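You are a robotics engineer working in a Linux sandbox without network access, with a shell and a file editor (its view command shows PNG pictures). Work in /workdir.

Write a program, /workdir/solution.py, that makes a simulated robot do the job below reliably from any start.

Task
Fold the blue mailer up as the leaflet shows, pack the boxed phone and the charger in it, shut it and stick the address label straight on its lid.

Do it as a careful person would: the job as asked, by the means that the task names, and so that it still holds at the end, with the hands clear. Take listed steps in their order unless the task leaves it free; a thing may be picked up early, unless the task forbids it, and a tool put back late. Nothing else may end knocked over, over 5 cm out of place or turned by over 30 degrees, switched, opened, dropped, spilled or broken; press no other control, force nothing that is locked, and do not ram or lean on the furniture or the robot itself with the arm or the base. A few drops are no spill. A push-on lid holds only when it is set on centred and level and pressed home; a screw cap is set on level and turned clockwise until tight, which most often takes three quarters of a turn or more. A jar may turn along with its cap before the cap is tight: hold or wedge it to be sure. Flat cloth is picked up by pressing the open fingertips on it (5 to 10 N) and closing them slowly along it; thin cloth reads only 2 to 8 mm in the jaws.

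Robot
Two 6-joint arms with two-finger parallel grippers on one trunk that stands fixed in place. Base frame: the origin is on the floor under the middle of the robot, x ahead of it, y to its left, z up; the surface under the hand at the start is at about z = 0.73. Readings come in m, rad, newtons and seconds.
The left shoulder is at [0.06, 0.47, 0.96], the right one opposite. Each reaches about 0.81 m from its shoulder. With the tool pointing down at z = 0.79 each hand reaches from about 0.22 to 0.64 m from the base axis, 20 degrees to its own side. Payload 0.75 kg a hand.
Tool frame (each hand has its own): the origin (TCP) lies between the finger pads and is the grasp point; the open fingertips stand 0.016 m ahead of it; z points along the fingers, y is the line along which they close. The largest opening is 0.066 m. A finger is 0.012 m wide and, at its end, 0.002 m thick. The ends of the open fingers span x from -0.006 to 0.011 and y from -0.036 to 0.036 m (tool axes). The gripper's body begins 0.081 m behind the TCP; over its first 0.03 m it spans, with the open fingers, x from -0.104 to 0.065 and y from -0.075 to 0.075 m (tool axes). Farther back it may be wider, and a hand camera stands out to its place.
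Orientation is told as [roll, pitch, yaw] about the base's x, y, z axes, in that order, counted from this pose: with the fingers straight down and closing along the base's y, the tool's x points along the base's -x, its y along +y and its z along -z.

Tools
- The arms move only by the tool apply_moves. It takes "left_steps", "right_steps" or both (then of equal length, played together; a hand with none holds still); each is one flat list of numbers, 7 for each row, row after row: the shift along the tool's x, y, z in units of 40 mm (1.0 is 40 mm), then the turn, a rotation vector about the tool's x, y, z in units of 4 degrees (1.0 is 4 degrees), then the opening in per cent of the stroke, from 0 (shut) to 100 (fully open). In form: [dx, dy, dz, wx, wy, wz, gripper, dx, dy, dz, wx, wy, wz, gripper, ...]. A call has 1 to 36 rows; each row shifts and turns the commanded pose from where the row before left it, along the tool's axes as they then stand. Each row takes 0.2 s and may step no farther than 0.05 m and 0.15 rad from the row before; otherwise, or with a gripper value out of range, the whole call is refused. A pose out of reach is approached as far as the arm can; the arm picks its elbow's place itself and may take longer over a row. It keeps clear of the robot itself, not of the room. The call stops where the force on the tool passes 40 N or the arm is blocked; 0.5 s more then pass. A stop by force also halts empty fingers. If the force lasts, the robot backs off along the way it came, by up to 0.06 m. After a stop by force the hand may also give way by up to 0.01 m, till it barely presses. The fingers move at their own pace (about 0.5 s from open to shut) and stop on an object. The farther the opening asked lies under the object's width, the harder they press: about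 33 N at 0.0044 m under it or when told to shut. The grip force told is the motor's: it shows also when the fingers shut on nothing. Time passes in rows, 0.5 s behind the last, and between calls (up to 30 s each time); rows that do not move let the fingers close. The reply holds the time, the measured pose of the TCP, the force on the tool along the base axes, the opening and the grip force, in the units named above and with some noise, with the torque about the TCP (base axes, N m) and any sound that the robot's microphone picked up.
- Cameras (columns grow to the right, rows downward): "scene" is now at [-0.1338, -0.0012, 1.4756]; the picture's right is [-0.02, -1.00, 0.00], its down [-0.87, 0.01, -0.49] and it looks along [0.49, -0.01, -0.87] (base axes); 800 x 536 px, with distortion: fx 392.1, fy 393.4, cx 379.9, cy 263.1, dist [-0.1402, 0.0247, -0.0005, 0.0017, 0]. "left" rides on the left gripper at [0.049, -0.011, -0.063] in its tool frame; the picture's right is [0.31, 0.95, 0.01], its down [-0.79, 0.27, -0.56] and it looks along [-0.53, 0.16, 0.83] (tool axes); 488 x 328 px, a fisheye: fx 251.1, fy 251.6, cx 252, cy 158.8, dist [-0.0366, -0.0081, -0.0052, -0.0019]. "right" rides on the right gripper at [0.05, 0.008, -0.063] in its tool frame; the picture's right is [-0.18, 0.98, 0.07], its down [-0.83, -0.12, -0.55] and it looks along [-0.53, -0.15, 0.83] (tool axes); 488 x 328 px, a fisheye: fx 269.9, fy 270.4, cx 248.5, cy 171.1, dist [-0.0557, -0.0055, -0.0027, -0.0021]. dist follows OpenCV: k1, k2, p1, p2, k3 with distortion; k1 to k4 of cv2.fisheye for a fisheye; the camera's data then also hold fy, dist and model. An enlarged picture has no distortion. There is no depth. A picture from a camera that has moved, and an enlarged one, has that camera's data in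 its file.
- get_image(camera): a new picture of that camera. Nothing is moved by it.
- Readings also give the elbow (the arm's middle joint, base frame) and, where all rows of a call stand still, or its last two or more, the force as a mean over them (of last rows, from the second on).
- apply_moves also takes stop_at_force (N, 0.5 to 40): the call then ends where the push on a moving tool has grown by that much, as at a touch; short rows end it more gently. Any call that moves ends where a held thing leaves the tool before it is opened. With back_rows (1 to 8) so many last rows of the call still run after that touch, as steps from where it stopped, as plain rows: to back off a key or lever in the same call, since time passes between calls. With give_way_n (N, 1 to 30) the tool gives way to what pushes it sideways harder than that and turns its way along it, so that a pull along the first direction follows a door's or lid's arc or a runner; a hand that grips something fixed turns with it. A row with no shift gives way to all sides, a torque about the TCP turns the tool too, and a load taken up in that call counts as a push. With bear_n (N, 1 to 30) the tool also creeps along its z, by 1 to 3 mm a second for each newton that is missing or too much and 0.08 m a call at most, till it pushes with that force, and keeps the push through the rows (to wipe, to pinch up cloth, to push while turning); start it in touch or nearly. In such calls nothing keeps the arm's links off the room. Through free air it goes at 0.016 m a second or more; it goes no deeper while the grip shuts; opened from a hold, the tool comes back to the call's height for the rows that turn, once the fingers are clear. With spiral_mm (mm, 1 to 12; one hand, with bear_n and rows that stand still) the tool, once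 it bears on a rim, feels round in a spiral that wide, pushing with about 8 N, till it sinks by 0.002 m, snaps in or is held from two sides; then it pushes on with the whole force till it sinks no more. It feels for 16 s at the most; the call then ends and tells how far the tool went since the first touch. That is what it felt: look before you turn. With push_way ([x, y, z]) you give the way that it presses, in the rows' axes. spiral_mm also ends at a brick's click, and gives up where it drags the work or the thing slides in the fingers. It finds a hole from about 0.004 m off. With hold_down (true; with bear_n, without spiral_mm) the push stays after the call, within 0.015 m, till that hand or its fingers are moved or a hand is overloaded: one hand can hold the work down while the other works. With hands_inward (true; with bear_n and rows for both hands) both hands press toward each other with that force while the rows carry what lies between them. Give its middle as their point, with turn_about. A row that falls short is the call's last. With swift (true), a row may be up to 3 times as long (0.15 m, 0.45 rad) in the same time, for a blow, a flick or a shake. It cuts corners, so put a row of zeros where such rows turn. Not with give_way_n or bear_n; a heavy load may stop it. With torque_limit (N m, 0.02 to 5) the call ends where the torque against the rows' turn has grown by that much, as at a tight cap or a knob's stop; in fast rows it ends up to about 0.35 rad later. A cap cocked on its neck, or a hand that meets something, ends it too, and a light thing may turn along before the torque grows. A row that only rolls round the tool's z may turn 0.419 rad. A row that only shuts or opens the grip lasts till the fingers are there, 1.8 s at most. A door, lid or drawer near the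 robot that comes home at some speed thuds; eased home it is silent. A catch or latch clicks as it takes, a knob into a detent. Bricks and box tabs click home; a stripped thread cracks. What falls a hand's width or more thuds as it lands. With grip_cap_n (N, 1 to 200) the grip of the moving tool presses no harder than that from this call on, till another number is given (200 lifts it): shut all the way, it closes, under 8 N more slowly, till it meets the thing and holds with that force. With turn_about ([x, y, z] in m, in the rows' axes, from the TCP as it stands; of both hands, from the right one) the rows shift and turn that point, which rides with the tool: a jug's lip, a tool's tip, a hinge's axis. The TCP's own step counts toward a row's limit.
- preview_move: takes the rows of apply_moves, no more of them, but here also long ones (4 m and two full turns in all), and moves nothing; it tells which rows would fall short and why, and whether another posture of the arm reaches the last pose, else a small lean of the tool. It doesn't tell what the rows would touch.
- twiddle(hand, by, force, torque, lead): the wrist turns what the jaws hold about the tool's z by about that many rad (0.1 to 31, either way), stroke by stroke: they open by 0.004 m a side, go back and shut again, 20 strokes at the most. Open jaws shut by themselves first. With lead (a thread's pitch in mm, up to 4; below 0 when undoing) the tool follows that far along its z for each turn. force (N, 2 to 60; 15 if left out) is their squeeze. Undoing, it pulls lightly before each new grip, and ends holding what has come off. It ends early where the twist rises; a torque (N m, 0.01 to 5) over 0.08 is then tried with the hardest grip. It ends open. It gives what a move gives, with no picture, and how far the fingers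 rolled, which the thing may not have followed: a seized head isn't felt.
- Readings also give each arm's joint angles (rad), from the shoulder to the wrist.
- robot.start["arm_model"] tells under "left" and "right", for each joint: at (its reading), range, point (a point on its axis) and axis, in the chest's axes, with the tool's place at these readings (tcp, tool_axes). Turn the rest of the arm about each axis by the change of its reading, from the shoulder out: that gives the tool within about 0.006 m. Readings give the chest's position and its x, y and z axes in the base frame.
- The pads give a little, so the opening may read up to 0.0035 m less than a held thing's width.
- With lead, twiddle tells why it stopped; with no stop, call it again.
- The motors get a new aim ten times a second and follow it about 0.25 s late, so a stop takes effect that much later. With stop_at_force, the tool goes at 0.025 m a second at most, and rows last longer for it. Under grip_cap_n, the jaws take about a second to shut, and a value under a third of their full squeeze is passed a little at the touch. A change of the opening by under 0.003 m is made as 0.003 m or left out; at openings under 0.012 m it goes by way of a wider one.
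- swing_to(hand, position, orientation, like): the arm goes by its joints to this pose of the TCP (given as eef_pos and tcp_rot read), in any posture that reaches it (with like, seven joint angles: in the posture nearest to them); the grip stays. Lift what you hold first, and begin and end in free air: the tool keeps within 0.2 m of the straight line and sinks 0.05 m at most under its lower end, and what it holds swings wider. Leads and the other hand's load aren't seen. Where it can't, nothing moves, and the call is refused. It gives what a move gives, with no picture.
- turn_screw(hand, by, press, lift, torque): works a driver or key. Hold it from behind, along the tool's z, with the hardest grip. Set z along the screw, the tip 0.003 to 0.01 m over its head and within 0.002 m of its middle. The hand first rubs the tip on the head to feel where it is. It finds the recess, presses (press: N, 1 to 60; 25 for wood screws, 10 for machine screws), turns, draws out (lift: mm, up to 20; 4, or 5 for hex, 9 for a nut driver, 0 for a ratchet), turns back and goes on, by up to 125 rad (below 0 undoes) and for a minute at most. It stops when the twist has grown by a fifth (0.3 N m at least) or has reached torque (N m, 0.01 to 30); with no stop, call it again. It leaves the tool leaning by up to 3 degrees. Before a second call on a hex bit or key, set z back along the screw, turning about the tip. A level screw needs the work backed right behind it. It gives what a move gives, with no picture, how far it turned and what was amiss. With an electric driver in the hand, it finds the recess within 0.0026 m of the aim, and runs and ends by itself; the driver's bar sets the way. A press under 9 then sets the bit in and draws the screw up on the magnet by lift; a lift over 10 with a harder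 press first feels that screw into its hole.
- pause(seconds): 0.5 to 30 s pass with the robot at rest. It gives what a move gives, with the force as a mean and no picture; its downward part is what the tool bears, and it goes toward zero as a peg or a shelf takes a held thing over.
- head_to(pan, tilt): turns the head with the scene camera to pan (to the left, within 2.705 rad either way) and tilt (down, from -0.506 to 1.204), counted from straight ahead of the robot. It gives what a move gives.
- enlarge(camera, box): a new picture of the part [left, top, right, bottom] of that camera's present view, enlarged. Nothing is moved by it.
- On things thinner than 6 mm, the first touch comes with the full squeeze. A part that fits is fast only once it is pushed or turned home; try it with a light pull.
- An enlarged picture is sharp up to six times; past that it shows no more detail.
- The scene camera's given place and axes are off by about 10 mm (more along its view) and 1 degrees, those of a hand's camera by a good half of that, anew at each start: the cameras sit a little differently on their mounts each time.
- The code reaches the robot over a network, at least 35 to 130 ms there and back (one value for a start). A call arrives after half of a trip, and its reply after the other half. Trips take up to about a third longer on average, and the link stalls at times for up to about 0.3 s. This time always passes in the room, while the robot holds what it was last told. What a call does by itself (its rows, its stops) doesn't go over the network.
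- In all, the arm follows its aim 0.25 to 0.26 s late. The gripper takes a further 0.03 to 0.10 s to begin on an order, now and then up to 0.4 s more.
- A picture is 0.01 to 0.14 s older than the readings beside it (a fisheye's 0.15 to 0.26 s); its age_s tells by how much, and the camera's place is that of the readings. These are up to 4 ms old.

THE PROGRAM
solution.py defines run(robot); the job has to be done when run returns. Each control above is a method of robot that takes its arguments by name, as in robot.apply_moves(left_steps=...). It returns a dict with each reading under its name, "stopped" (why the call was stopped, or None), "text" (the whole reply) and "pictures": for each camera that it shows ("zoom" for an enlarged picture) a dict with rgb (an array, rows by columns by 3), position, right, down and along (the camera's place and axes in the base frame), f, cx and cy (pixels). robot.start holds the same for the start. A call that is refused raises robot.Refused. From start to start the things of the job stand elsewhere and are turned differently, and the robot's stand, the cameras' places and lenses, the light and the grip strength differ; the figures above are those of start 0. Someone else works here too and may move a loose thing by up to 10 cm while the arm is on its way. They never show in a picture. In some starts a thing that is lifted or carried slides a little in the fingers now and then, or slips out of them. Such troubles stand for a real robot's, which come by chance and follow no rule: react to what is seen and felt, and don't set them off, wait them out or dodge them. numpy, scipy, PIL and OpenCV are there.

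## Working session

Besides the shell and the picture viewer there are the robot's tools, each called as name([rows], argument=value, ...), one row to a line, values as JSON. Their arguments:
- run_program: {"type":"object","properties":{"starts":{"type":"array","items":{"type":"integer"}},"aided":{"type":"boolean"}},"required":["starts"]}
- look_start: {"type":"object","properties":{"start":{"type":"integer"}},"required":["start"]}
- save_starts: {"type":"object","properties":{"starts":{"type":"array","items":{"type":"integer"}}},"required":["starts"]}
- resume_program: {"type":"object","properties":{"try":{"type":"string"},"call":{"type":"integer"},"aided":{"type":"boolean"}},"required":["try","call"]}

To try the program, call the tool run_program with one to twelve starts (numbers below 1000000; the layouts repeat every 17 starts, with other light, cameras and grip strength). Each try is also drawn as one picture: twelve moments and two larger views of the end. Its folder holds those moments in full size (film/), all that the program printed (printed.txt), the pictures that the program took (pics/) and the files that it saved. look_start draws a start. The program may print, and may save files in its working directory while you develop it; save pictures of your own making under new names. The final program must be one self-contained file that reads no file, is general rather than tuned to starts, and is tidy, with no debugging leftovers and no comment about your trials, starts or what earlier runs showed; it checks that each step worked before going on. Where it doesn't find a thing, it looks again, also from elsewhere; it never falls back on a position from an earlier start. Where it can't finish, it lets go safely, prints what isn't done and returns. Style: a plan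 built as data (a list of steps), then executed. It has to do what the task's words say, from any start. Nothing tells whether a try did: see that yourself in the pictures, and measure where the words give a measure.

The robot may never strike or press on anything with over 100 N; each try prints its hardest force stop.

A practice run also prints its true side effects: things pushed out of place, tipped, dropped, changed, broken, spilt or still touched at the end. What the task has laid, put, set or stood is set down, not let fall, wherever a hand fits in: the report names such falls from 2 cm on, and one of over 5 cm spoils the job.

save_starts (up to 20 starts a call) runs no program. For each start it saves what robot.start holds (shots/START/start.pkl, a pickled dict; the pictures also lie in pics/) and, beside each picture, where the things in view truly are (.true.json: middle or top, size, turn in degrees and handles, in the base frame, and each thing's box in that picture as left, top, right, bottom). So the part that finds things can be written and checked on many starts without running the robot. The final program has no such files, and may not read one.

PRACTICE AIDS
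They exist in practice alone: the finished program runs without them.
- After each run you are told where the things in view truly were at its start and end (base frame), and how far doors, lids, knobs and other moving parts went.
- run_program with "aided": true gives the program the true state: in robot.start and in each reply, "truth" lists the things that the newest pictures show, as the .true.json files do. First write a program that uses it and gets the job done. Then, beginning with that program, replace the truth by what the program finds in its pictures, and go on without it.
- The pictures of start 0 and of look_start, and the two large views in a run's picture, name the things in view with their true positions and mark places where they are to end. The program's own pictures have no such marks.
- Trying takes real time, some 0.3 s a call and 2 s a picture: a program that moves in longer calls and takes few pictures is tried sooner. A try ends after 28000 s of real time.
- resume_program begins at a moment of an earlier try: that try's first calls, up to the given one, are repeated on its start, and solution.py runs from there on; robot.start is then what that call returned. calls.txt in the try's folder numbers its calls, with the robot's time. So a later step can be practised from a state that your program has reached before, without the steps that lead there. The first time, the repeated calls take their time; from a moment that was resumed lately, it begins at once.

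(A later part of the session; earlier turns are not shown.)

```bash
cd /workdir && cat src/j_plan.py; cat dry.py; cat dryall.sh build.sh; cat exp/all.py exp/r.py exp/dev.py exp/truth.py
```

```text
class Rehearsal(Packer):
    """Goes through steps without moving, and notes where the hands and the card would be, in the mailer's frame."""

    def __init__(self, job, steps):
        super().__init__(copy.copy(job.body))
        self.body.arms = copy.deepcopy(job.body.arms)
        self.box, self.angles = flat_pose(0.34, 0, job.box[2, 3], 0), dict(job.angles)
        self.poses, self.points = {hand: [] for hand in HANDS}, [card_points(self.angles)]
        for hand, arm in self.body.arms.items():
            arm.goal, arm.adrift = self.rest_aim(hand), False
            self.go(hand, arm.goal)
        self.move_mailer(self.box @ pose(p=mm(0, 1, 0)))
        for step in steps:
            step.action(self, *step.arguments)
            self.park_free_hands()
            self.angles.update(step.expected())
            self.points.append(card_points(self.angles))
        if self.angles["flap"] < 45:
            self.move_mailer(self.box @ pose(p=mm(0, 1, 0)))
        points = np.vstack(self.points)
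        points = points[points[:, 2].argsort()]
        self.points = points[np.unique(np.round(points[:, :2] / 0.008), axis=0, return_index=True)[1]]

    def play(self, paths, **options):
        for aims in self.body.waypoints(paths, 0.03, 0):
            for hand, aim in zip(paths, aims):
                self.body.arms[hand].goal, self.body.arms[hand].opening = aim, aim.opening
                self.poses[hand].append(inv(self.box) @ aim.T)
                self.points.append(apply(self.poses[hand][-1], wireframe(hand_parts(hand, aim.opening), 5)))

    def wait(self, seconds):
        pass

    def gripped(self, hand, what, low=1, high=4):
        return (low + high) / 2

    def miss(self, hand):
        return np.zeros(3)

    def pick(self, name):
        return 55

    def slipped(self, level):
        return 0

    def peel(self):
        return 109

    def straightened(self, frame, azimuth):
        return frame

    def margins(self, box, obstacles):
        """The room (about mm) that joints and obstacles would leave with the mailer at this pose."""
        margins = [1000 * block.clearance(apply(box, self.points)).min() - 5 for block in obstacles]
        above = self.points[self.points[:, 2] > 0.02]
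        margins.append(1000 * PLATFORM.clearance(apply(box, above)).min() - 2)
        for hand, poses in self.poses.items():
            margins += joint_room(hand, box @ np.array(poses[::3]))
        return np.array(margins)


class Job(Looker):
    """Chooses where to work, and carries out and checks the steps."""

    def work_pose(self, rehearsal, box, angles, enough=6):
        """The pose for the mailer, within an unhindered push from this one, that leaves the rehearsed steps most room."""
        def cost(T):
            lack = np.maximum(24 - rehearsal.margins(T, obstacles), 0)
            return np.sqrt((lack ** 2).sum()) + 12 * abs(yaw_of(T)) + 30 * np.linalg.norm(T[:3, 3] - box[:3, 3])

        def unhindered(T):
            room = [min(block.clearance(apply(blend(box, T, s), card)).min() for block in obstacles[1:])
                    for s in np.linspace(0, 1, 8)]
            return min(room) > min(0.008, room[0] - 0.002)

        obstacles, card = [BACKDROP, self.things[LABEL], feeder_of(self.things[LABEL])], card_points(angles)
        best = np.array([0.35, 0.03, 0])
        for pitch, count in ((0.025, 4), (0.01, 2), (0.004, 1)):
            near = best + pitch * np.array(list(product(range(-count, count + 1), repeat=3))) * [1, 1, 5]
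            poses = sorted([box] + [flat_pose(x, y, box[2, 3], yaw) for x, y, yaw in near], key=cost)
            goal = next(filter(unhindered, poses))
            best = np.array([*goal[:2, 3], yaw_of(goal)])
        room = [rehearsal.margins(T, obstacles).min() for T in (box, goal)]
        return box if room[0] > min(enough, room[1] - 4) else goal

    def make_room(self, steps):
        """Move the mailer to a good place for a whole stage, or again when it has drifted into a tight one."""
        for enough in (6 if steps in PLAN else -1, 1):
            if self.angles["flap"] > 45:
                return
            goal = self.work_pose(Rehearsal(self, steps), self.box, self.angles, enough)
            if goal is self.box:
                return
            self.move_mailer(goal)
            self.park_free_hands()
            self.see()

    def swept(self):
        """The points near the table that the card and the hands will pass in the course of the job."""
        ahead, points = copy.copy(self), []
        for steps in PLAN:
            rehearsal = Rehearsal(ahead, steps)
            goal = self.work_pose(rehearsal, ahead.box, ahead.angles)
            points += [apply(blend(ahead.box, goal, s), card_points(ahead.angles)) for s in np.linspace(0.2, 1, 5)]
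            points.append(apply(goal, rehearsal.points))
            ahead.box, ahead.angles = goal, rehearsal.angles
        points = np.vstack(points)
        points = points[points[:, 2] < self.box[2, 3] + 0.03]
        return np.unique(np.round(points / 0.006) * 0.006 * [1, 1, 0], axis=0)

    def clear_table(self):
        """Slide the phone and the charger out of the way of the folding and into easy reach."""
        def lack(name, shift):
            thing, other = self.things[name], self.things[CHARGER if name == PHONE else PHONE]
            way = [thing._replace(T=pose(p=s * shift) @ thing.T) for s in np.linspace(0, 1, 6)]
            passing = [block.clearance(np.vstack([blank, other.points(), clutter]) * [1, 1, 0]).min() for block in way]
            (near, _, _), (far, left, _) = way[-1].points().min(0), way[-1].points().max(0)
            return np.maximum([0.014 - way[-1].clearance(swept).min(),
                               0.035 - way[-1].clearance(other.points() * [1, 1, 0]).min(),
                               -way[-1]._replace(size=mm(40, 92, 0)).clearance(clutter).min(initial=1),
                               np.linalg.norm((way[-1].T[:3, 3] - shoulder("left"))[:2]) - 0.56,
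                               3 * (min(0.006, passing[0] - 0.001) - min(passing)),
                               min(0.22 - near, -shift[0]), NEAREST - way[-1].T[0, 3],
                               min(far - 0.58, shift[0]), min(left - 0.46, shift[1])], 0).sum()

        for name in (LABEL, PHONE, CHARGER):
            self.locate(name)
        self.go("left", self.aside("left"))
        swept, blank, clutter = self.swept(), apply(self.box, card_points(self.angles)), self.clutter()
        shifts = [mm(x, y, 0) for x in range(-165, 166, 15) for y in range(-75, 256, 15)]
        for name in sorted((PHONE, CHARGER), key=lambda name: -self.things[name].T[1, 3]) * 2:
            now = lack(name, np.zeros(3))
            if now > 0.005:
                shift = min(shifts, key=lambda shift: lack(name, shift) + 0.05 * np.linalg.norm(shift))
                if lack(name, shift) < now - 0.004:
                    self.slide(name, self.things[name].T[:3, 3] + shift + 0.006 * unit(shift))
                    self.locate(name)
        self.park_free_hands()
        self.see()

    def stand_clear(self):
        """Let go of everything safely and bring the hands to rest."""
        if self.box is None:
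            return
        for hand in HANDS:
            if self.grips.get(hand) in (PHONE, CHARGER):
                self.set_down(hand)
        for hand in HANDS:
            if not np.allclose(self.body.arms[hand].goal.T, self.rest_aim(hand).T, atol=0.03):
                self.release(hand, min(66, 1000 * self.body.reply[hand + "_grip_width"] + 14))
        self.park(**self.spins)

    def set_down(self, hand):
        T = self.body.arms[hand].goal.T
        try:
            self.go(hand, Aim(pose(p=(self.box[2, 3] + TIP + 0.004 - T[2, 3]) * EZ) @ T), step=5, stop_at_force=12)
        except Trouble:
            self.body.resync(hand)

    def done(self, step, slack):
        if callable(step.goal):
            return step.goal(self, *step.arguments)
        return all(low - slack <= self.angles[name] <= high + slack for name, (low, _, high) in step.goal.items())

    def prepare(self, step):
        for attempt in range(3):
            try:
                return step.action(self)
            except Trouble as trouble:
                print(f"{step.name}: {trouble}")
                self.stand_clear()
        raise Trouble("it didn't work in three tries")

    def carry_out(self, step, following):
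        if not callable(step.goal) and self.done(step, 0):
            return
        for attempt in range(4):
            try:
                self.make_room([step] + following)
                step.action(self, *step.arguments)
                self.park_free_hands()
            except Trouble as trouble:
                print(f"{step.name}: {trouble}")
                self.stand_clear()
            self.angles.update(step.expected())
            self.see(*step.expected())
            if self.done(step, attempt):
                return
        raise Trouble("it didn't work in four tries")


class Step(namedtuple("Step", "name action arguments goal")):
    """The goal is a check, or gives for some creases the least, the usual and the greatest angle afterwards."""

    def expected(self):
        return {} if callable(self.goal) else {name: usual for name, (_, usual, _) in self.goal.items()}


PREPARATION = [Step("find the mailer", Job.survey, (), {}), Step("find the things and make room", Job.clear_table, (), {})]

# The steps of one stage are done with the mailer in one place.
PLAN = [
    [Step("lift the edge of a wing", Job.prise_wing, (), {"left wing": (7, 11, 40)}),
     Step("raise the back wall", Job.raise_back, (), {"back": (38, 50, 100)})],
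    [Step("lift the edge of the front wall", Job.prise_front, (), {"front": (8, 13, 100)}),
     Step("fold the front wall up", Job.fold_front, (), {"front": (81, 88, 105)}),
     Step("fold the back wall up", Job.fold_back, (), {"back": (70, 80, 100)}),
     *[Step(f"fold the {hand} {wall} ear in", action, (hand,), {f"{hand} {wall} ear": (78, 90, 115)})
       for wall, action in (("back", Job.fold_back_ear), ("front", Job.fold_front_ear)) for hand in HANDS]],
    [Step("bend the lid back", Job.open_lid_wide, (), {"lid": (-55, -34, -26)})],
    *[[Step(f"crease the {hand} side wall", Job.crease_side, (hand,), {hand + " outer": (6, 11, 95)}),
       Step(f"raise the {hand} side wall", Job.raise_side, (hand,), {hand + " outer": (24, 40, 95)}),
       Step(f"roll and lock the {hand} side wall", Job.roll_side, (hand,),
            {hand + " outer": (85, 90, 95), hand + " inner": (174, 180, 186)})] for hand in HANDS[::-1]],
    [Step("pack the boxed phone", Job.pack, (PHONE, 3), Job.packed),
     Step("pack the charger", Job.pack, (CHARGER, 20), Job.packed)],
    [Step("fold the tuck flap", Job.fold_flap, (), {"flap": (62, 75, 110)}),
     *[Step(f"fold the {hand} wing", Job.fold_wing, (hand,), {hand + " wing": (84, 92, 120)}) for hand in HANDS[::-1]],
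     Step("shut the lid", Job.shut_lid, (), {"lid": (86, 90, 96), "flap": (80, 90, 110)}),
     Step("stick the address label on", Job.lay_label, (), Job.labelled)]]


def run(robot):
    job = Job(Body(robot))
    todo = [step.name for stage in [PREPARATION] + PLAN for step in stage]
    try:
        for step in PREPARATION:
            job.prepare(step)
            todo.pop(0)
        for stage in PLAN:
            for number, step in enumerate(stage, 1):
                job.carry_out(step, stage[number:])
                todo.pop(0)
        print("The mailer is packed, shut and labelled.")
    except Trouble as trouble:
        print(f"Stopped: {trouble}. Not done: {'; '.join(todo)}.")
        with suppress(Trouble):
            job.stand_clear()
"""offline kinematic dry run of the whole plan on a saved start: python3 dry.py START [v]"""
exec(open('/workdir/lib.py').read()); exec(open('/workdir/exp/truth.py').read())
import itertools, functools
from scipy.spatial import ConvexHull
def dense(P):
    H=ConvexHull(P); E={tuple(sorted(e)) for s in H.simplices for e in itertools.combinations(s,2)}
    return np.vstack([P]+[P[a]+(P[b]-P[a])*np.linspace(0,1,2+int(np.linalg.norm(P[b]-P[a])/0.006))[1:-1,None] for a,b in E]),np.unique(np.round(H.equations,6),axis=0),P.mean(0),np.linalg.norm(P-P.mean(0),axis=1).max()
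@functools.lru_cache(None)
def parts(o,h): return dict(zip('f1 f2 root1 root2 rail cam d405 motor'.split(),map(dense,hand_parts(h,o/1000))))
PAN={n:dense(slab(n,{}).reshape(-1,3)) for n in PANELS}
def gap(A,TA,B,TB):
    X=inv(TB)@TA
    if np.linalg.norm(apply(X,A[2])-B[2])>A[3]+B[3]+.012: return 99
    a=(apply(X,A[0])@B[1][:,:3].T+B[1][:,3]).max(1).min(); b=(apply(inv(X),B[0])@A[1][:,:3].T+A[1][:,3]).max(1).min()
    return min(a,b)*1000
def clear(job,st,h):
    out={}
    def put(k,g,what):
        if k not in out or g<out[k][0]: out[k]=(g,what)
    T,o=st[h]; o2=OTHER[h]; PP={m:job.box@panel_pose(m,job.angles) for m in PAN} if V else {}
    for n,P in parts(round(o*1000),h).items():
        W=apply(T,P[0]); put('plat',1000*PLATFORM.clearance(W).min(),h[0]+n)
        for k,b in job.things.items(): put(k,1000*(feeder_of(b) if k==LABEL else b).clearance(W).min(),h[0]+n)
        if not V: continue
        if n[0]!='f': put('table',(W[:,2].min()-job.box[2,3])*1000,h[0]+n)
        for m,Q in parts(round(st[o2][1]*1000),o2).items(): put('hands',gap(P,T,Q,st[o2][0]),h[0]+n+'/'+m)
        for m,Q in PAN.items():
            if n[0]=='f' and m=='floor': continue
            put('fing' if n[0]=='f' else 'body',gap(P,T,Q,PP[m]),h[0]+n+'/'+m)
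    return out
class Dry:
    Refused=KeyError
    def __init__(s,k): s.n=0; s.start,s.truth=shot(k); s.fresh={}
ROWS=[]; _cf=Arm.command_for
def cf(self,goal):
    r=_cf(self,goal); ROWS.append((self.hand,self.q.copy(),{h:(a.goal.T,a.opening if goal.opening is None or a is not self else goal.opening) for h,a in job.body.arms.items() if a.goal})); return r
Arm.command_for=cf
def call(self,name,**k):
    self.robot.n+=1; r=dict(self.reply); r['stopped']=None
    r['t']+=k.get('seconds',0)+0.7+0.2*len(k.get('left_steps',k.get('right_steps',[])))/7
    for h,a in self.arms.items():
        if a.q is None: continue
        T=forward(h,a.q)[0]; r[h+'_eef_pos']=T[:3,3]; r[h+'_tcp_rot']=Rotation.from_matrix(T[:3,:3]@DOWN).as_euler('xyz'); r[h+'_joint angles']=np.insert(a.q,2,0); r[h+'_grip_width']=max(a.opening,0.002)
    self.reply=r; return r
Body.call=call; _mv=Body.move
def mv(self,paths,*a,**k):
    ROWS.clear(); r=_mv(self,paths,*a,**k); best={}
    for h,q,st in ROWS[::-3]:
        for key,v in clear(job,st,h).items():
            if key not in best or v[0]<best[key][0]: best[key]=v
    Q=np.array([q for _,q,_ in ROWS]); f=sys._getframe(1)
    while f.f_code.co_name in('go','play','mv2'): f=f.f_back
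    w=' '.join('%s %.0f(%s)'%(k,*v) for k,v in best.items() if v[0]<(3 if k=='fing' else 8 if V else 4) and not(f.f_code.co_name in('pick','slide','peel') and k in job.things) and not (k=='fing' and globals()['STEP']<0.016))
    if Q[:,4].min()<0.28: w+=' q5 %.2f'%Q[:,4].min()
    if Q[:,2].min()<0.5: w+=' q3 %.2f'%Q[:,2].min()
    if abs(Q[:,3::2]).max()>2.95: w+=' q46 %.2f'%abs(Q[:,3::2]).max()
    if Q[:,4].max()>2.05: w+=' q5 %.2f'%Q[:,4].max()
    key=(f.f_code.co_name,re.sub(r'[-0-9.]+(?=[( ]|$)','',w))
    if w and (V or key not in SEEN): SEEN.add(key); print('  %s<%s:%d %s'%(f.f_code.co_name,f.f_back.f_code.co_name,f.f_lineno,'+'.join(h[0] for h in paths)),w)
def mv2(self,paths,step,**k): globals()['STEP']=step; mv(self,paths,step,**k)
Body.move=mv2
DONE=set(); SEEN=set(); import warnings; warnings.simplefilter('ignore')
Job.see=lambda *a:None; Job.close_in=lambda s,h,n,ap:(s.go(h,*ap(s.things[n])),s.things[n])[1]; Job.clutter=lambda s:CLUT(s); Job.gripped=Rehearsal.gripped; Job.straightened=lambda s,f,a:(DONE.add(LABEL),f)[1]; Job.locate=lambda *a:None
Job.slipped=lambda s,l:0; Job.pick=lambda s,n:(Packer.pick(s,n),DONE.add(n),s.things.pop(n))[0]; Job.shows=lambda s,n,*a:n in DONE and Block(np.eye(4),0)
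_sl=Job.slide
def sl(s,n,g): print(' slide',n,ints(s.things[n].T[:2,3]*1000),'->',ints(g[:2]*1000)); _sl(s,n,g); s.things[n].T[:3,3]=g
Job.slide=sl; _wp=Job.work_pose
def wp(s,r,b,*a):
    g=_wp(s,r,b,*a)
    if sys._getframe(1).f_code.co_name=='make_room' and g is not b: print(' pose',CUR[:22],ints([*g[:2,3]*1000,np.degrees(yaw_of(g))]),'|',' '.join('%s%.0f'%(n,m) for n,m in zip('back label feed plat Lq2: Lq3: Lq5: Lq6: Rq2: Rq3: Rq5: Rq6:'.split(),r.margins(g,[BACKDROP,s.things[LABEL],feeder_of(s.things[LABEL])])) if m<14))
    return g
Job.work_pose=wp
V='v' in sys.argv; IMS=[]
def CLUT(s):
    r=s.body.robot.start; v=View(r['pictures']['scene']); v.rgb=cv2.resize(v.rgb,None,fx=2.5,fy=2.5,interpolation=cv2.INTER_CUBIC); v.f*=2.5; v.c=(v.c+.5)*2.5-.5; v.size=np.array(v.rgb.shape[1::-1])
    v.camera='scene'; v.told=v.T; e=match_blank(v,s.box)
    if e: v.T=v.T@twist(least_squares(lambda x:np.r_[edge_errors(v,inv(s.box)@v.T@twist(x),e),x/0.003],np.zeros(6),x_scale=.01).x)
    v.hidden=cover(v,[p for h in HANDS for p in arm_parts(h,read_pose(r,h),.066)]); s.zoom=lambda *a:v; s.v=v
    for n in (PHONE,CHARGER): t=s.things[n]; s.things[n]=_rec(v,n,flat_pose(*t.T[:2,3],s.box[2,3],yaw_of(t.T)),(.04,.04),9,.5) or t
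    c=Looker.clutter(s)
    for p in v.project(c): cv2.circle(v.rgb,tuple(np.int32(p)),3,(255,0,0),-1)
    return c
for k in [int(a) for a in sys.argv[1:] if a not in 'vc']:
    robot=Dry(k); job=Job(Body(robot)); DONE.clear(); SEEN.clear(); m=robot.truth['blue mailer']; t0=time.time()
    job.box=flat_pose(*m['centre'][:2],m['foot_top_z'][0],np.radians(m['yaw']+90)); print('START',k,m['centre'],m['yaw']+90)
    for n,d in ((PHONE,dict(centre=[.45,.38],yaw=0,size=[.132,.056,.017])),(CHARGER,dict(centre=[.3,.42],yaw=0,size=[.056,.04,.017]))): robot.truth.setdefault(n,d)
    job.things={n:true_thing(job,n) for n in (PHONE,CHARGER,LABEL)}
    for h in HANDS: job.body.swing(h,job.aside(h).T)
    try:
        job.clear_table()
        for n in (PHONE,CHARGER): [cv2.circle(job.v.rgb,tuple(np.int32(p)),2,(0,200,0),-1) for p in job.v.project(job.things[n].points())]
        IMS.append(sample(job.v.rgb,job.v.project(np.stack(np.meshgrid(np.arange(.72,.18,-.002),np.arange(.62,0,-.002),job.box[2,3],indexing='ij'),-1)[:,:,0])))
        for s,rest in STEPS*('c' not in sys.argv):
            CUR=s.name
            if V: print(s.name,round(job.body.reply['t']))
            job.carry_out(s,rest)
    except Trouble as e: print("TROUBLE",e,[(f.name,f.lineno) for f in traceback.extract_tb(e.__traceback__)][1:4])
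    print(' t',round(job.body.reply['t']),'cpu',round(time.time()-t0))

while len(IMS)%6: IMS.append(IMS[0]*0)
cv2.imwrite('/workdir/pics/dry%s.png'%sys.argv[1],np.vstack([np.hstack(IMS[i:i+6]) for i in range(0,len(IMS),6)])[...,::-1])
#!/bin/bash
cd /workdir
(OMP_NUM_THREADS=1 python3 dry.py 0 1 2 3 4 5 6 7 8 $1 > /tmp/d0.txt 2>&1 & OMP_NUM_THREADS=1 python3 dry.py 9 10 11 12 13 14 15 16 $1 > /tmp/d9.txt 2>&1; wait); cat /tmp/d0.txt /tmp/d9.txt | grep -v "^ pose.*| $\|WARN\|cpu" | cut -c1-150
python3 -c "
import cv2,numpy as np
cv2.imwrite('pics/m.png',cv2.resize(np.vstack([cv2.imread('pics/dry0.png'),cv2.imread('pics/dry9.png')]),None,fx=.75,fy=.75,interpolation=cv2.INTER_AREA))"
#!/bin/bash
cd /workdir; cat src/*.py exp/dev.py "$@" > solution.py; python3 -m py_compile solution.py
def main(robot):
    job=Job(Body(robot)); job.prepare(PREPARATION[0]); save(job,'cal'); print('CAL call',robot.n,job.box[:3,3]*1000,np.degrees(yaw_of(job.box)))
    job.prepare(PREPARATION[1]); steps(job)
def LT(job,tag):
    job.body.look('scene'); a=true_angles(job.body.robot); print('  >',tag,{k:a.get(k) for k in ('lid','flap','back','front','left wing','right wing')})
def main(robot):
    job=resume(robot,'071_start11/ck_23.pkl'); LT(job,'start')
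    job.wait(30); LT(job,'30s')
    job.park(left=180); job.press_lid(); LT(job,'pressed'); job.wait(3); job.leave_lid(); LT(job,'left')
    for i in range(4): job.wait(30); LT(job,'wait')
    job.park(left=90)
    job.go('left',job.on_print(0,40))
    for y,opening,x in [(20,60,0),(20,60,0),(20,66,0),(-20,60,0),(20,40,0),(20,20,0),(20,60,0)]:
        for z,force in ((14,0),(0,0),(0,6),(0,0),(14,0)):
            job.go('left',job.on_print(y,z,force,opening),step=5)
            if force or z: LT(job,(y,opening,z,force))
    job.let_go('left')
    for i in range(3): job.wait(30); LT(job,'wait')


import pickle, sys, os, traceback, time
np.set_printoptions(suppress=True, linewidth=220, precision=1)
LONG={'front':'front wall','back':'back wall','lid':'lid','flap':'tuck flap'}; SHORT={'front':'F','back':'B','lid':'L','flap':'T'}
for _s in HANDS:
    for _a,_b,_c in (('front ear','front ear','fe'),('back ear','back ear','be'),('outer','outer wall','o'),('top','wall top','t'),('inner','inner wall','i'),('wing','lid wing','w')):
        LONG[_s+' '+_a]=_s+' '+_b; SHORT[_s+' '+_a]=_s[0]+_c
class Spy:
    def __init__(s,robot): s.r=robot; s.start=robot.start; s.Refused=robot.Refused; s.n=0; s.truth={}; s.fresh={}; s.shown={}; s.note(robot.start)
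    def note(s,r):
        for t in r.get('truth') or []: s.truth[t['name']]=t; s.fresh[t['name']]=t
        f=s.fresh; m=f.get('blue mailer'); P='blue mailer '
        if m and r.get('truth'):
            X=rot_z(np.radians(m['yaw']+90))[:,0]
            for par,ch,sg in (('back wall','back ear',1),('front wall','front ear',-1),('lid','lid wing',1)):
                for h in HANDS:
                    c=f.get(P+h+' '+ch)
                    if c and P+par not in f and (par!='lid' or P+'back wall' in f):
                        a=np.array(c['axis'])*SIDE[h]; a=np.degrees(np.arctan2(sg*a[2],a@X)); a=(a+90)%360-90
                        f[P+par]={'now':a-(f[P+'back wall']['now'] if par=='lid' else 0)}
    def __getattr__(s,name):
        def f(**k):
            s.n+=1
            if name not in('get_image','enlarge'): s.fresh={}
            r=getattr(s.r,name)(**k); s.note(r)
            if r.get('stopped'): print('   STOP',s.n,r['stopped'][:160])
            for line in r['text'].split('\n'):
                key=line.split(':')[0]
                if name not in('get_image','enlarge') and not key.startswith(('left_','right_','left joints','right joints','chest','head pan','stopped','stops so')) and key!='t': print('   TEXT',s.n,line[:200])
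            return r
        return f
def true_angles(spy): return {n:spy.fresh['blue mailer '+l]['now'] for n,l in LONG.items() if 'blue mailer '+l in spy.fresh}
def true_state(job):
    f=job.body.robot.fresh; P=[]; A=true_angles(job.body.robot); B=None
    for h in HANDS:
        t=A.pop(h+' top',None); i=A.pop(h+' inner',None)
        if t is not None and i is not None: A[h+' inner']=t+i
    for n in ('front','back','left outer','right outer'):
        t=f.get('blue mailer '+LONG[n])
        if t and 'pivot' in t: P.append((PANELS[n][1],t['pivot']))
    m=f.get('blue mailer')
    if m: P.append((np.zeros(3),m['centre']))
    if m or len(P)>1:
        yaw=np.radians(m['yaw']+90) if m else yaw_of(job.box); a,b=map(np.array,zip(*P))
        x=least_squares(lambda x:np.r_[(apply(flat_pose(x[0],x[1],0,x[2]),a)-b)[:,:2].ravel(),(x[2]-yaw)*(0.057 if m else 1e-4)],[0.3,0,yaw]).x
        B=flat_pose(x[0],x[1],job.box[2,3],x[2])
    return B,A
def changes(spy):
    out=''
    for n,a in true_angles(spy).items():
        if abs(a-spy.shown.get(n,0))>=1.5: spy.shown[n]=a; out+=' %s%.0f'%(SHORT[n],a+.01)
    for n,k in (('blue mailer','box'),(PHONE,'ph'),(CHARGER,'ch'),(LABEL,'lab'),('label feeder','feed')):
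        m=spy.fresh.get(n)
        if m:
            v=np.array([*np.array(m['centre'])*1000,m['yaw']+90*(k in('box','lab')),m['tilt']])
            if np.abs(v-spy.shown.get(k,0)).max()>=2: spy.shown[k]=v; out+=' %s(%.0f %.0f %.0f y%.0f t%.0f)'%(k,*v)
    return out
FINE=set(); EYES=[]; SHOW=set(); FOCUS=[20,0,50,200]
def ints(v): return ' '.join('%d'%round(x) for x in v)
def _trace(self,paths,step=30,_play=Hands.play,**o):
    f=sys._getframe(1)
    while f.f_code.co_name=='go': f=f.f_back
    if f.f_code.co_name in FINE and len(paths)==1:
        (h,path),=paths.items()
        for a in path: _trace(self,{h:[a]},step,**o)
        return
    try:
        _play(self,paths,step,**o)
        if f.f_code.co_name=='_trace' or f.f_code.co_name in SHOW: self.zoom(apply(self.box,mm(*FOCUS[:3])),FOCUS[3]/1000); [self.body.look(h) for h in EYES]
    finally:
        b=self.body; B=self.box if self.box is not None else np.eye(4); s=''
        for h in paths:
            a=paths[h][-1]; p=apply(inv(B)@b.where(h),a.at)*1000
            if f.f_code.co_name!='park': s+=' %s[%s] e[%s] F[%s] g%.1f'%(h[0].upper(),ints(p),ints(p-apply(inv(B)@a.T,a.at)*1000),ints(np.array(b.reply[h+'_force'])@B[:3,:3]),b.reply[h+'_grip_width']*1000)
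        print('#%d %s%s |%s'%(b.robot.n,f.f_code.co_name,s,changes(b.robot)))
class _P(pickle.Pickler):
    def persistent_id(s,o):
        if isinstance(o,type) and globals().get(o.__name__) is o and o.__module__==Spy.__module__: return o.__name__
class _U(pickle.Unpickler):
    def persistent_load(s,n): return globals()[n]
def dump(o,path):
    with open(path,'wb') as f: _P(f).dump(o)
def load(path): return _U(open(path,'rb')).load()
def small(v): v=copy.copy(v); v.rgb=v.rgb.astype(np.uint8); return v
def save(job,name):
    r=job.body.robot; job.body.robot=None; rep=job.body.reply; job.body.reply={k:v for k,v in rep.items() if k!='pictures'}
    w=job.wide; job.wide=copy.copy(w); job.wide.rgb=None
    dump((job,r.n,r.truth,r.shown),'ck_%s.pkl'%name); job.body.robot=r; job.wide=w; job.body.reply=rep
def resume(spy,path):
    job,spy.n,spy.truth,spy.shown=load('/workdir/runs/'+path); job.body.robot=spy; return job
STEPS=[(s,st[i+1:]) for st in PLAN for i,s in enumerate(st)]
def steps(job,first=0,last=99):
    for k,(s,rest) in list(enumerate(STEPS))[first:last+1]:
        save(job,k); print('STEP',k,s.name,'call',job.body.robot.n,'t',round(job.body.reply['t'])); job.carry_out(s,rest)
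    save(job,k+1); print('END',k+1,'call',job.body.robot.n,'t',round(job.body.reply['t']))
def run(robot):
    sys.stdout=open('out.txt','w',buffering=1); Hands.play=_trace
    try: main(Spy(robot))
    except Exception: traceback.print_exc(file=sys.stdout)
def dbg(job,*a):
    if type(job) is Job and type(job.body.robot) is Spy: print('   ',*a)
def state(job,tag=''):
    if type(job) is not Job or type(job.body.robot) is not Spy: return
    job.body.look('scene'); job.body.look('left'); job.body.look('right'); job.zoom(apply(job.box,mm(*FOCUS[:3])),FOCUS[3]/1000)
    print('   ',tag,' '.join('%s%.0f'%(SHORT[n],a) for n,a in true_angles(job.body.robot).items()))
def hands_now(job): return {h:(job.body.where(h),job.body.reply[h+'_grip_width']) for h in HANDS}
def true_thing(job,name):
    t=job.body.robot.truth[name]; s=np.array(t['size'])
    if name==LABEL: return Block(flat_pose(*t['centre'][:2],job.box[2,3]+FEEDER_HEIGHT,np.radians(t['yaw']+90)),mm(76,56,0))
    return Block(flat_pose(*t['centre'][:2],job.box[2,3]+s[2],np.radians(t['yaw'])),s)
def _tracker(job,_f=Looker.tracker):
    t=_f(job); fit=t.fit
    def f(before,expected,changed):
        x=fit(before,expected,changed); r=job.body.robot; B,A=true_state(job); a=dict(zip(CREASES,x[3:]))
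        dump(dict(view=small(t.view),box=job.box,angles=dict(job.angles),before=before,names=changed,B=B,A=A,hands=hands_now(job),unknown=np.packbits(t.card==0)),'see_%03d.pkl'%r.n)
        print('#%d SEE t%d m%.3f box(%.0f %.0f y%.1f)'%(r.n,job.body.reply['t'],t.misfit(x),*x[:3]),'' if B is None else 'err(%s %.1f)'%(ints(x[:2]-1000*B[:2,3]),x[2]-np.degrees(yaw_of(B))),
              ' '.join('%s%.0f'%(SHORT[n],a[n])+('/%.0f'%A[n] if n in A else '') for i,n in enumerate(CREASES) if n in changed or abs(x[3+i]-before[3+i])>3 or abs(a[n]-A.get(n,a[n]))>4),'|',changes(r))
        return x
    t.fit=f; return t
Looker.tracker=_tracker
_rec=recognise; _fo=find_outline; _fi=fit_outline; LAST={}
def find_outline(*a): r=_fo(*a); LAST['s']=r[1]; return r
def fit_outline(*a): r=_fi(*a); LAST['f']=r; return r
def recognise(view,name,*a):
    b=_rec(view,name,*a); r=LAST['robot']; T,sz,sh=LAST['f']; t=r.truth.get(name)
    dump(dict(view=small(view),name=name,args=a,truth=t),'rec_%03d.pkl'%r.n)
    print('#%d REC'%r.n,name[:5],view.camera,'yes' if b else 'NO','s%.2f sh%.2f'%(LAST['s'],sh),ints(T[:2,3]*1000),'y%.1f'%np.degrees(yaw_of(T)),
          'err(%s %.1f)'%(ints((T[:2,3]-t['centre'][:2])*1000),np.degrees(wrap(2*(yaw_of(T)-np.radians(t['yaw']+90*(name==LABEL))))/2)) if t else '','|',changes(r))
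    return b
_init=Spy.__init__
def _i(s,robot): _init(s,robot); LAST['robot']=s
Spy.__init__=_i
```

```bash
cd /workdir && cat src/c_cam.py src/d_blank.py src/e_panels.py
```

```text
# The cameras

class View:
    """One picture with its lens; T is the camera's pose (right, down, along)."""

    def __init__(self, picture):
        self.rgb = np.asarray(picture["rgb"], np.float32)
        axes = np.column_stack([picture[k] for k in ("right", "down", "along")])
        self.T = pose(Rotation.from_matrix(axes).as_matrix(), picture["position"])
        self.f = np.array([picture["f"], picture.get("fy") or picture["f"]], float)
        self.c = np.array([picture["cx"], picture["cy"]], float)
        self.fisheye = picture.get("model") == "fisheye"
        self.k = np.zeros(5) if picture.get("dist") is None else np.asarray(picture["dist"], float)
        self.size = np.array(self.rgb.shape[1::-1])

    def project(self, points, T=None):
        P = apply(inv(self.T if T is None else T), points)
        k = self.k
        if self.fisheye:
            r = np.hypot(P[..., 0], P[..., 1]) + 1e-12
            t = np.minimum(np.arctan2(r, P[..., 2]), 1.3)
            scale = t * (1 + t ** 2 * (k[0] + t ** 2 * (k[1] + t ** 2 * (k[2] + t ** 2 * k[3])))) / r
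            return P[..., :2] * (scale * np.where(t < 1.3, 1, 3))[..., None] * self.f + self.c
        x, y = np.moveaxis(P[..., :2] / np.maximum(P[..., 2:], 1e-3), -1, 0)
        r2 = np.minimum(x * x + y * y, 2.5)
        g = 1 + r2 * (k[0] + r2 * (k[1] + r2 * k[4]))
        return np.stack([x * g + 2 * k[2] * x * y + k[3] * (r2 + 2 * x * x),
                         y * g + 2 * k[3] * x * y + k[2] * (r2 + 2 * y * y)], -1) * self.f + self.c

    def rays(self, pixels):
        """Unit rays in the camera's own axes."""
        K = np.array([[self.f[0], 0, self.c[0]], [0, self.f[1], self.c[1]], [0, 0, 1]])
        pixels = np.asarray(pixels, float).reshape(-1, 1, 2)
        if self.fisheye:
            flat = cv2.fisheye.undistortPoints(pixels, K, self.k)
        else:
            flat = cv2.undistortPointsIter(pixels, K, self.k, None, None, (cv2.TERM_CRITERIA_COUNT, 20, 0))
        rays = np.column_stack([flat[:, 0], np.ones(len(flat))])
        return rays / np.linalg.norm(rays, axis=1, keepdims=True)

    def on_plane(self, pixels, z, T=None):
        T = self.T if T is None else T
        rays = self.rays(pixels) @ T[:3, :3].T
        return T[:3, 3] + rays * ((z - T[2, 3]) / np.minimum(rays[:, 2:], -0.02))

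    def inside(self, pixels, margin=3):
        return ((pixels >= margin) & (pixels <= self.size - 1 - margin)).all(-1)


def sample(image, pixels):
    pixels = np.asarray(pixels, np.float32)
    return cv2.remap(image, pixels[..., 0], pixels[..., 1], cv2.INTER_LINEAR, borderMode=cv2.BORDER_REPLICATE)


def disc(radius):
    return cv2.getStructuringElement(cv2.MORPH_ELLIPSE, (2 * radius + 1,) * 2)


def cover(view, solids):
    """The part of a picture that convex solids take up, with a margin."""
    image = np.zeros(view.size[::-1], np.uint8)
    for corners in solids:
        cv2.fillConvexPoly(image, cv2.convexHull(np.int32(view.project(corners))), 1)
    return cv2.dilate(image, disc(12)) > 0


def blueness(rgb):
    return np.minimum(rgb[..., 2] - 0.5 * (rgb[..., 0] + rgb[..., 1]), 3.0 * (rgb[..., 2] - rgb[..., 1]))


def blue_mask(rgb):
    rgb = cv2.GaussianBlur(rgb, (0, 0), 1.0)
    return blueness(rgb) > 0.24 * rgb[..., 2] + 6


# The flat blank, which also serves to calibrate the arms and cameras

CARD = 0.003
HALF_OUTLINE = np.array([
    (-99, 0), (-100.5, 5.5), (-104.5, 9.5), (-110, 11), (-110, 90), (-108.3, 90), (-106.8, 112.3), (-92.1, 136.8),
    (-58, 136.8), (-54.7, 133), (-54.7, 91), (-53, 91), (-53, 152.3), (-49.2, 152.3), (-49, 159), (-45.9, 215.1),
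    (-11, 215.1), (11, 215.1), (45.9, 215.1), (49, 159), (49.2, 152.3), (53, 152.3), (53, 91), (54.7, 91), (54.7, 133),
    (58, 136.8), (92.1, 136.8), (106.8, 112.3), (108.3, 90), (110, 90), (110, 82.5), (111.5, 82.5), (115.3, 94.6),
    (121.4, 105.4), (131.2, 115.3), (142.5, 124.3), (155.5, 131.8), (185.5, 131.8), (203.2, 82.9), (209.5, 82.9),
    (209.5, 77.7), (241.5, 77.7), (249.6, 75.5), (256.4, 70.6), (261, 63.5), (262.6, 56), (262.6, 0)]) / 1000
OUTLINE = np.vstack([HALF_OUTLINE, HALF_OUTLINE[-2:0:-1] * [1, -1]])


def outline_samples():
    points, along = [], []
    for a, b in zip(OUTLINE, np.roll(OUTLINE, -1, 0)):
        length, (x, y) = np.linalg.norm(b - a), np.abs(a + b) / 2
        if length < 0.006 or x < 0.002 or (0.052 < x < 0.056 and y < 0.125):
            continue
        n = max(1, int((length - 0.003) / 0.004))
        for s in 0.0015 + (np.arange(n) + 0.5) / n * (length - 0.003):
            points.append([*a + (b - a) * s / length, CARD])
            along.append([*(b - a) / length, 0])
    return np.array(points), np.array(along), np.cross(EZ, along)


RIM, RIM_ALONG, RIM_OUT = outline_samples()


def outline_distance_map():
    filled = cv2.fillPoly(np.zeros((1000, 1000), np.uint8), [np.round(OUTLINE * 1000 + 500).astype(np.int32)], 1)
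    filled = cv2.morphologyEx(filled, cv2.MORPH_CLOSE, np.ones((3, 3), np.uint8))
    return (ndimage.distance_transform_edt(1 - filled) - ndimage.distance_transform_edt(filled)) / 1000


OUTLINE_DISTANCE = outline_distance_map()


def find_blank(view, z):
    """Rough pose of the flat blank from the blue in a picture, and the share of it that was seen."""
    cell, half = 0.004, 75
    xs, ys = np.arange(-0.25, 1.05, cell), np.arange(-0.8, 0.8, cell)
    pixels = view.project(np.stack([*np.meshgrid(xs, ys), np.full((len(ys), len(xs)), z)], -1))
    blue = sample(blue_mask(view.rgb).astype(np.float32), pixels) * view.inside(pixels)
    best = (-1, None)
    for yaw in np.radians(np.arange(-180, 180, 3)):
        corners = np.round(OUTLINE @ rot_z(yaw)[:2, :2].T / cell + half).astype(np.int32)
        shape = cv2.fillPoly(np.zeros((2 * half + 1,) * 2, np.float32), [corners], 1)
        scores = cv2.matchTemplate(blue, 2 * shape - cv2.dilate(shape, np.ones((9, 9))), cv2.TM_CCORR) / shape.sum()
        _, score, _, (i, j) = cv2.minMaxLoc(scores)
        if score > best[0]:
            best = (score, flat_pose(xs[i + half], ys[j + half], z, yaw))
    return best[1], best[0]


def rim_edges(view, T, reach):
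    """Where the blank's rim really shows near where a camera at T (in the blank's frame) should see it."""
    at = view.project(RIM, T)
    tangent = view.project(RIM + 1e-4 * RIM_ALONG, T) - at
    normal = tangent[:, ::-1] * [-1, 1] / (np.linalg.norm(tangent, axis=1, keepdims=True) + 1e-12)
    normal *= np.sign((normal * (view.project(RIM + 1e-4 * RIM_OUT, T) - at)).sum(1, keepdims=True))
    steps = np.arange(-reach - 4, reach + 4.01, 0.5)
    colours = sample(view.rgb, at[:, None] + steps[:, None] * normal[:, None])
    blue = blueness(colours)
    fall = -ndimage.gaussian_filter1d(blue, 2, axis=1, order=1)
    i, k = np.arange(len(at)), fall[:, 8:-8].argmax(1) + 8
    a, b, c = fall[i, k - 1], fall[i, k], fall[i, k + 1]
    shift = steps[k] + 0.5 * np.clip(0.5 * (a - c) / (a - 2 * b + c - 1e-9), -1, 1)
    good = (view.inside(at, 8) & (blue[i, k - 6] > 0.2 * colours[i, k - 6, 2] + 6) & (b >= np.maximum(a, c))
            & (blue[i, k + 7] < 0.5 * blue[i, k - 6]) & (colours[i, k + 8, 0] > 1.3 * colours[i, k - 6, 0] + 10))
    return RIM[good], (at + normal * shift[:, None])[good], normal[good]


def edge_errors(view, T, edges):
    points, pixels, normals = edges
    return ((view.project(points, T) - pixels) * normals).sum(1)


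def match_blank(view, blank):
    """The blank's rim as this picture shows it, or None if it doesn't show enough of it."""
    T = inv(blank) @ view.T
    mask = cv2.morphologyEx(blue_mask(view.rgb).astype(np.uint8), cv2.MORPH_CLOSE, np.ones((3, 3), np.uint8))
    contours = [c[:, 0] for c in cv2.findContours(mask, cv2.RETR_EXTERNAL, cv2.CHAIN_APPROX_NONE)[0]
                if cv2.contourArea(c) > 1500]
    if not contours:
        return None
    pixels = np.vstack(contours)[::3]
    beside = cv2.dilate(view.rgb[..., 0], np.ones((9, 9), np.uint8))[pixels[:, 1], pixels[:, 0]]
    pixels = pixels[view.inside(pixels) & (beside > 1.4 * np.median(view.rgb[..., 0][mask > 0]) + 15)]
    if len(pixels) < 40:
        return None
    rays = view.rays(pixels)
    scale = [0.01] * 3 + [0.05] * 3

    def off_outline(x):
        C = T @ twist(x)
        way = rays @ C[:3, :3].T
        far = (CARD - C[2, 3]) / np.minimum(way[:, 2], -0.05)
        hits = (C[:3, 3] + way * far[:, None]) * 1000 + 500
        off = ndimage.map_coordinates(OUTLINE_DISTANCE, [hits[:, 1], hits[:, 0]], order=1, mode="nearest")
        return np.concatenate([off / far * view.f[0] * np.sqrt(np.abs(way[:, 2])), x[:3] / 0.003, x[3:] / 0.02])

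    x = np.zeros(6)
    for tolerance in (25, 10, 3, 1):
        x = least_squares(off_outline, x, loss="cauchy", f_scale=tolerance, x_scale=scale, max_nfev=25).x
    T = T @ twist(x)
    for reach in (5, 3, 2):
        edges = rim_edges(view, T, reach)
        if len(edges[0]) < 40:
            return None
        fit = least_squares(lambda x: edge_errors(view, T @ twist(x), edges), np.zeros(6), loss="cauchy",
                            f_scale=0.6, x_scale=scale, max_nfev=25)
        T = T @ twist(fit.x)
    good = np.abs(fit.fun) < 1.2
    return tuple(part[good] for part in edges) if good.mean() > 0.75 else None


def calibrate(body, sightings, blank):
    """Fit the encoders' offsets and the cameras' seats; give the blank's pose and the sightings that agree on it."""
    sightings = [(view, edges) for view, edges in sightings if edges]
    spread = np.concatenate([np.radians([0.7, 0.5, 0.6, 2.5, 1.5, 1.5]), [0.005] * 3, np.radians([0.5] * 3)] * 2
                            + [[0.008] * 3, np.radians([0.8] * 3)])

    def take(x):
        for i, hand in enumerate(HANDS):
            body.arms[hand].offsets, body.arms[hand].mount = x[12 * i:12 * i + 6], x[12 * i + 6:12 * i + 12]
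        body.head_error = x[24:30]
        return flat_pose(*x[30:])

    def errors(x):
        back = inv(take(x))
        return np.concatenate([edge_errors(view, back @ body.camera_pose(view), edges) / 2
                               for view, edges in sightings] + [x[:30] / spread])

    now = np.concatenate([part for arm in body.arms.values() for part in (arm.offsets, arm.mount)]
                         + [body.head_error, blank[:3, 3], [yaw_of(blank)]])
    while True:
        blank = take(least_squares(errors, now, x_scale=0.01, loss="soft_l1", f_scale=3, max_nfev=20).x)
        misfits = [np.abs(edge_errors(view, inv(blank) @ body.camera_pose(view), edges)).mean() for view, edges in sightings]
        if max(misfits) < 2.5 or len(sightings) == 1:
            return blank, sightings
        del sightings[np.argmax(misfits)]


# The mailer as panels on creases

def both_halves(*half):
    return [*half, *((x, -y) for x, y in half[::-1])]


def panel_table():
    """Each panel's parent, a point and the direction of its crease, and its corners, all in the flat blank."""
    table = {
        "floor": (None, (0, 0), EX, both_halves((-51.5, 93.4), (51.5, 93.4))),
        "front": ("floor", (-51.5, 0), EY, both_halves((-99, 0), (-102.2, 7.8), (-110, 11), (-110, 90), (-51.5, 90))[1:]),
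        "back": ("floor", (51.5, 0), -EY, both_halves((51.5, 90), (110, 90))),
        "lid": ("back", (110.4, 0), -EY, both_halves((110.4, 82.5), (209.5, 82.5))),
        "flap": ("lid", (209.5, 0), -EY, both_halves((209.5, 77.7), (241.5, 77.7), (249.6, 75.5), (256.4, 70.6),
                                                     (261, 63.5), (262.6, 56)))}
    ear = [(54.7, 90), (54.7, 133), (58, 136.8), (92.1, 136.8), (106.8, 112.3), (108.3, 90)]
    for side, s in SIDE.items():
        for name, parent, y, corners in (
                ("front ear", "front", 90, [(-x, y) for x, y in ear[::-1]]), ("back ear", "back", 90, ear),
                ("outer", "floor", 93.4, [(-53, 93.4), (-53, 152.3), (53, 152.3), (53, 93.4)]),
                ("top", side + " outer", 152.3, [(-49.2, 152.3), (-49, 159), (49, 159), (49.2, 152.3)]),
                ("inner", side + " top", 159, [(-49, 159), (-45.9, 215.1), (45.9, 215.1), (49, 159)]),
                ("wing", "lid", 82, [(111.5, 82), (115.3, 94.6), (121.4, 105.4), (131.2, 115.3), (142.5, 124.3),
                                     (155.5, 131.8), (185.5, 131.8), (203.5, 82)])):
            table[f"{side} {name}"] = (parent, (0, s * y), s * EX, [(x, s * y) for x, y in corners][::int(s)])
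    return {name: (parent, mm(*pivot, 1.5), axis, mm(*corners)) for name, (parent, pivot, axis, corners) in table.items()}


PANELS = panel_table()


def crease_angle(name, angles):
    """The angle given for an inner wall is that of its whole roll, which it shares with the wall's top."""
    side, _, part = name.partition(" ")
    if part not in ("top", "inner"):
        return angles.get(name, 0)
    roll = angles.get(side + " inner", 0)
    return min(0.75 * roll, 90) if part == "top" else max(0.25 * roll, roll - 90)


def panel_pose(name, angles):
    """Carries points of the flat blank to where they are with the creases at these angles (degrees)."""
    parent, pivot, axis, _ = PANELS[name]
    if parent is None:
        return np.eye(4)
    R = rotv(axis * np.radians(crease_angle(name, angles)))
    return panel_pose(parent, angles) @ pose(R, pivot - R @ pivot)


def slab(name, angles):
    """The corners of a panel's outer and inner face."""
    corners = PANELS[name][3]
    return apply(panel_pose(name, angles), [np.column_stack([corners, [z] * len(corners)]) for z in (0, CARD)])


def card_points(angles):
    return np.vstack([np.linspace(face, np.roll(face, 1, 0), 8).reshape(-1, 3)
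                      for face in (slab(name, angles)[0] for name in PANELS)])


def spot(panel, angles, point):
    """Where a point of the flat blank lies now (mm), and the normal of its panel's inner face."""
    T = panel_pose(panel, angles)
    return 1000 * apply(T, mm(*point)), T[:3, 2]


FINGER = np.array([(2 + x * (6 + 0.36 * up), y * (2 + 0.33 * up), -up)
                   for up in range(0, 61, 2) for x in (-1, 0, 1) for y in (0, 1)])


def touching(panel, angles, place, axes, fingers=(-1, 1)):
    """As spot, for a fingertip over a place on a panel's outer face when the finger just touches that face."""
    points = np.vstack([FINGER * [1, f, 1] for f in fingers]) @ axes.T @ panel_pose(panel, angles)[:3, :3] + [*place, 0]
    corners = np.float32(1000 * PANELS[panel][3])
    depth = max([z for x, y, z in points if cv2.pointPolygonTest(corners, (x, y), False) > 0], default=0)
    return spot(panel, angles, (*place, -depth))
```

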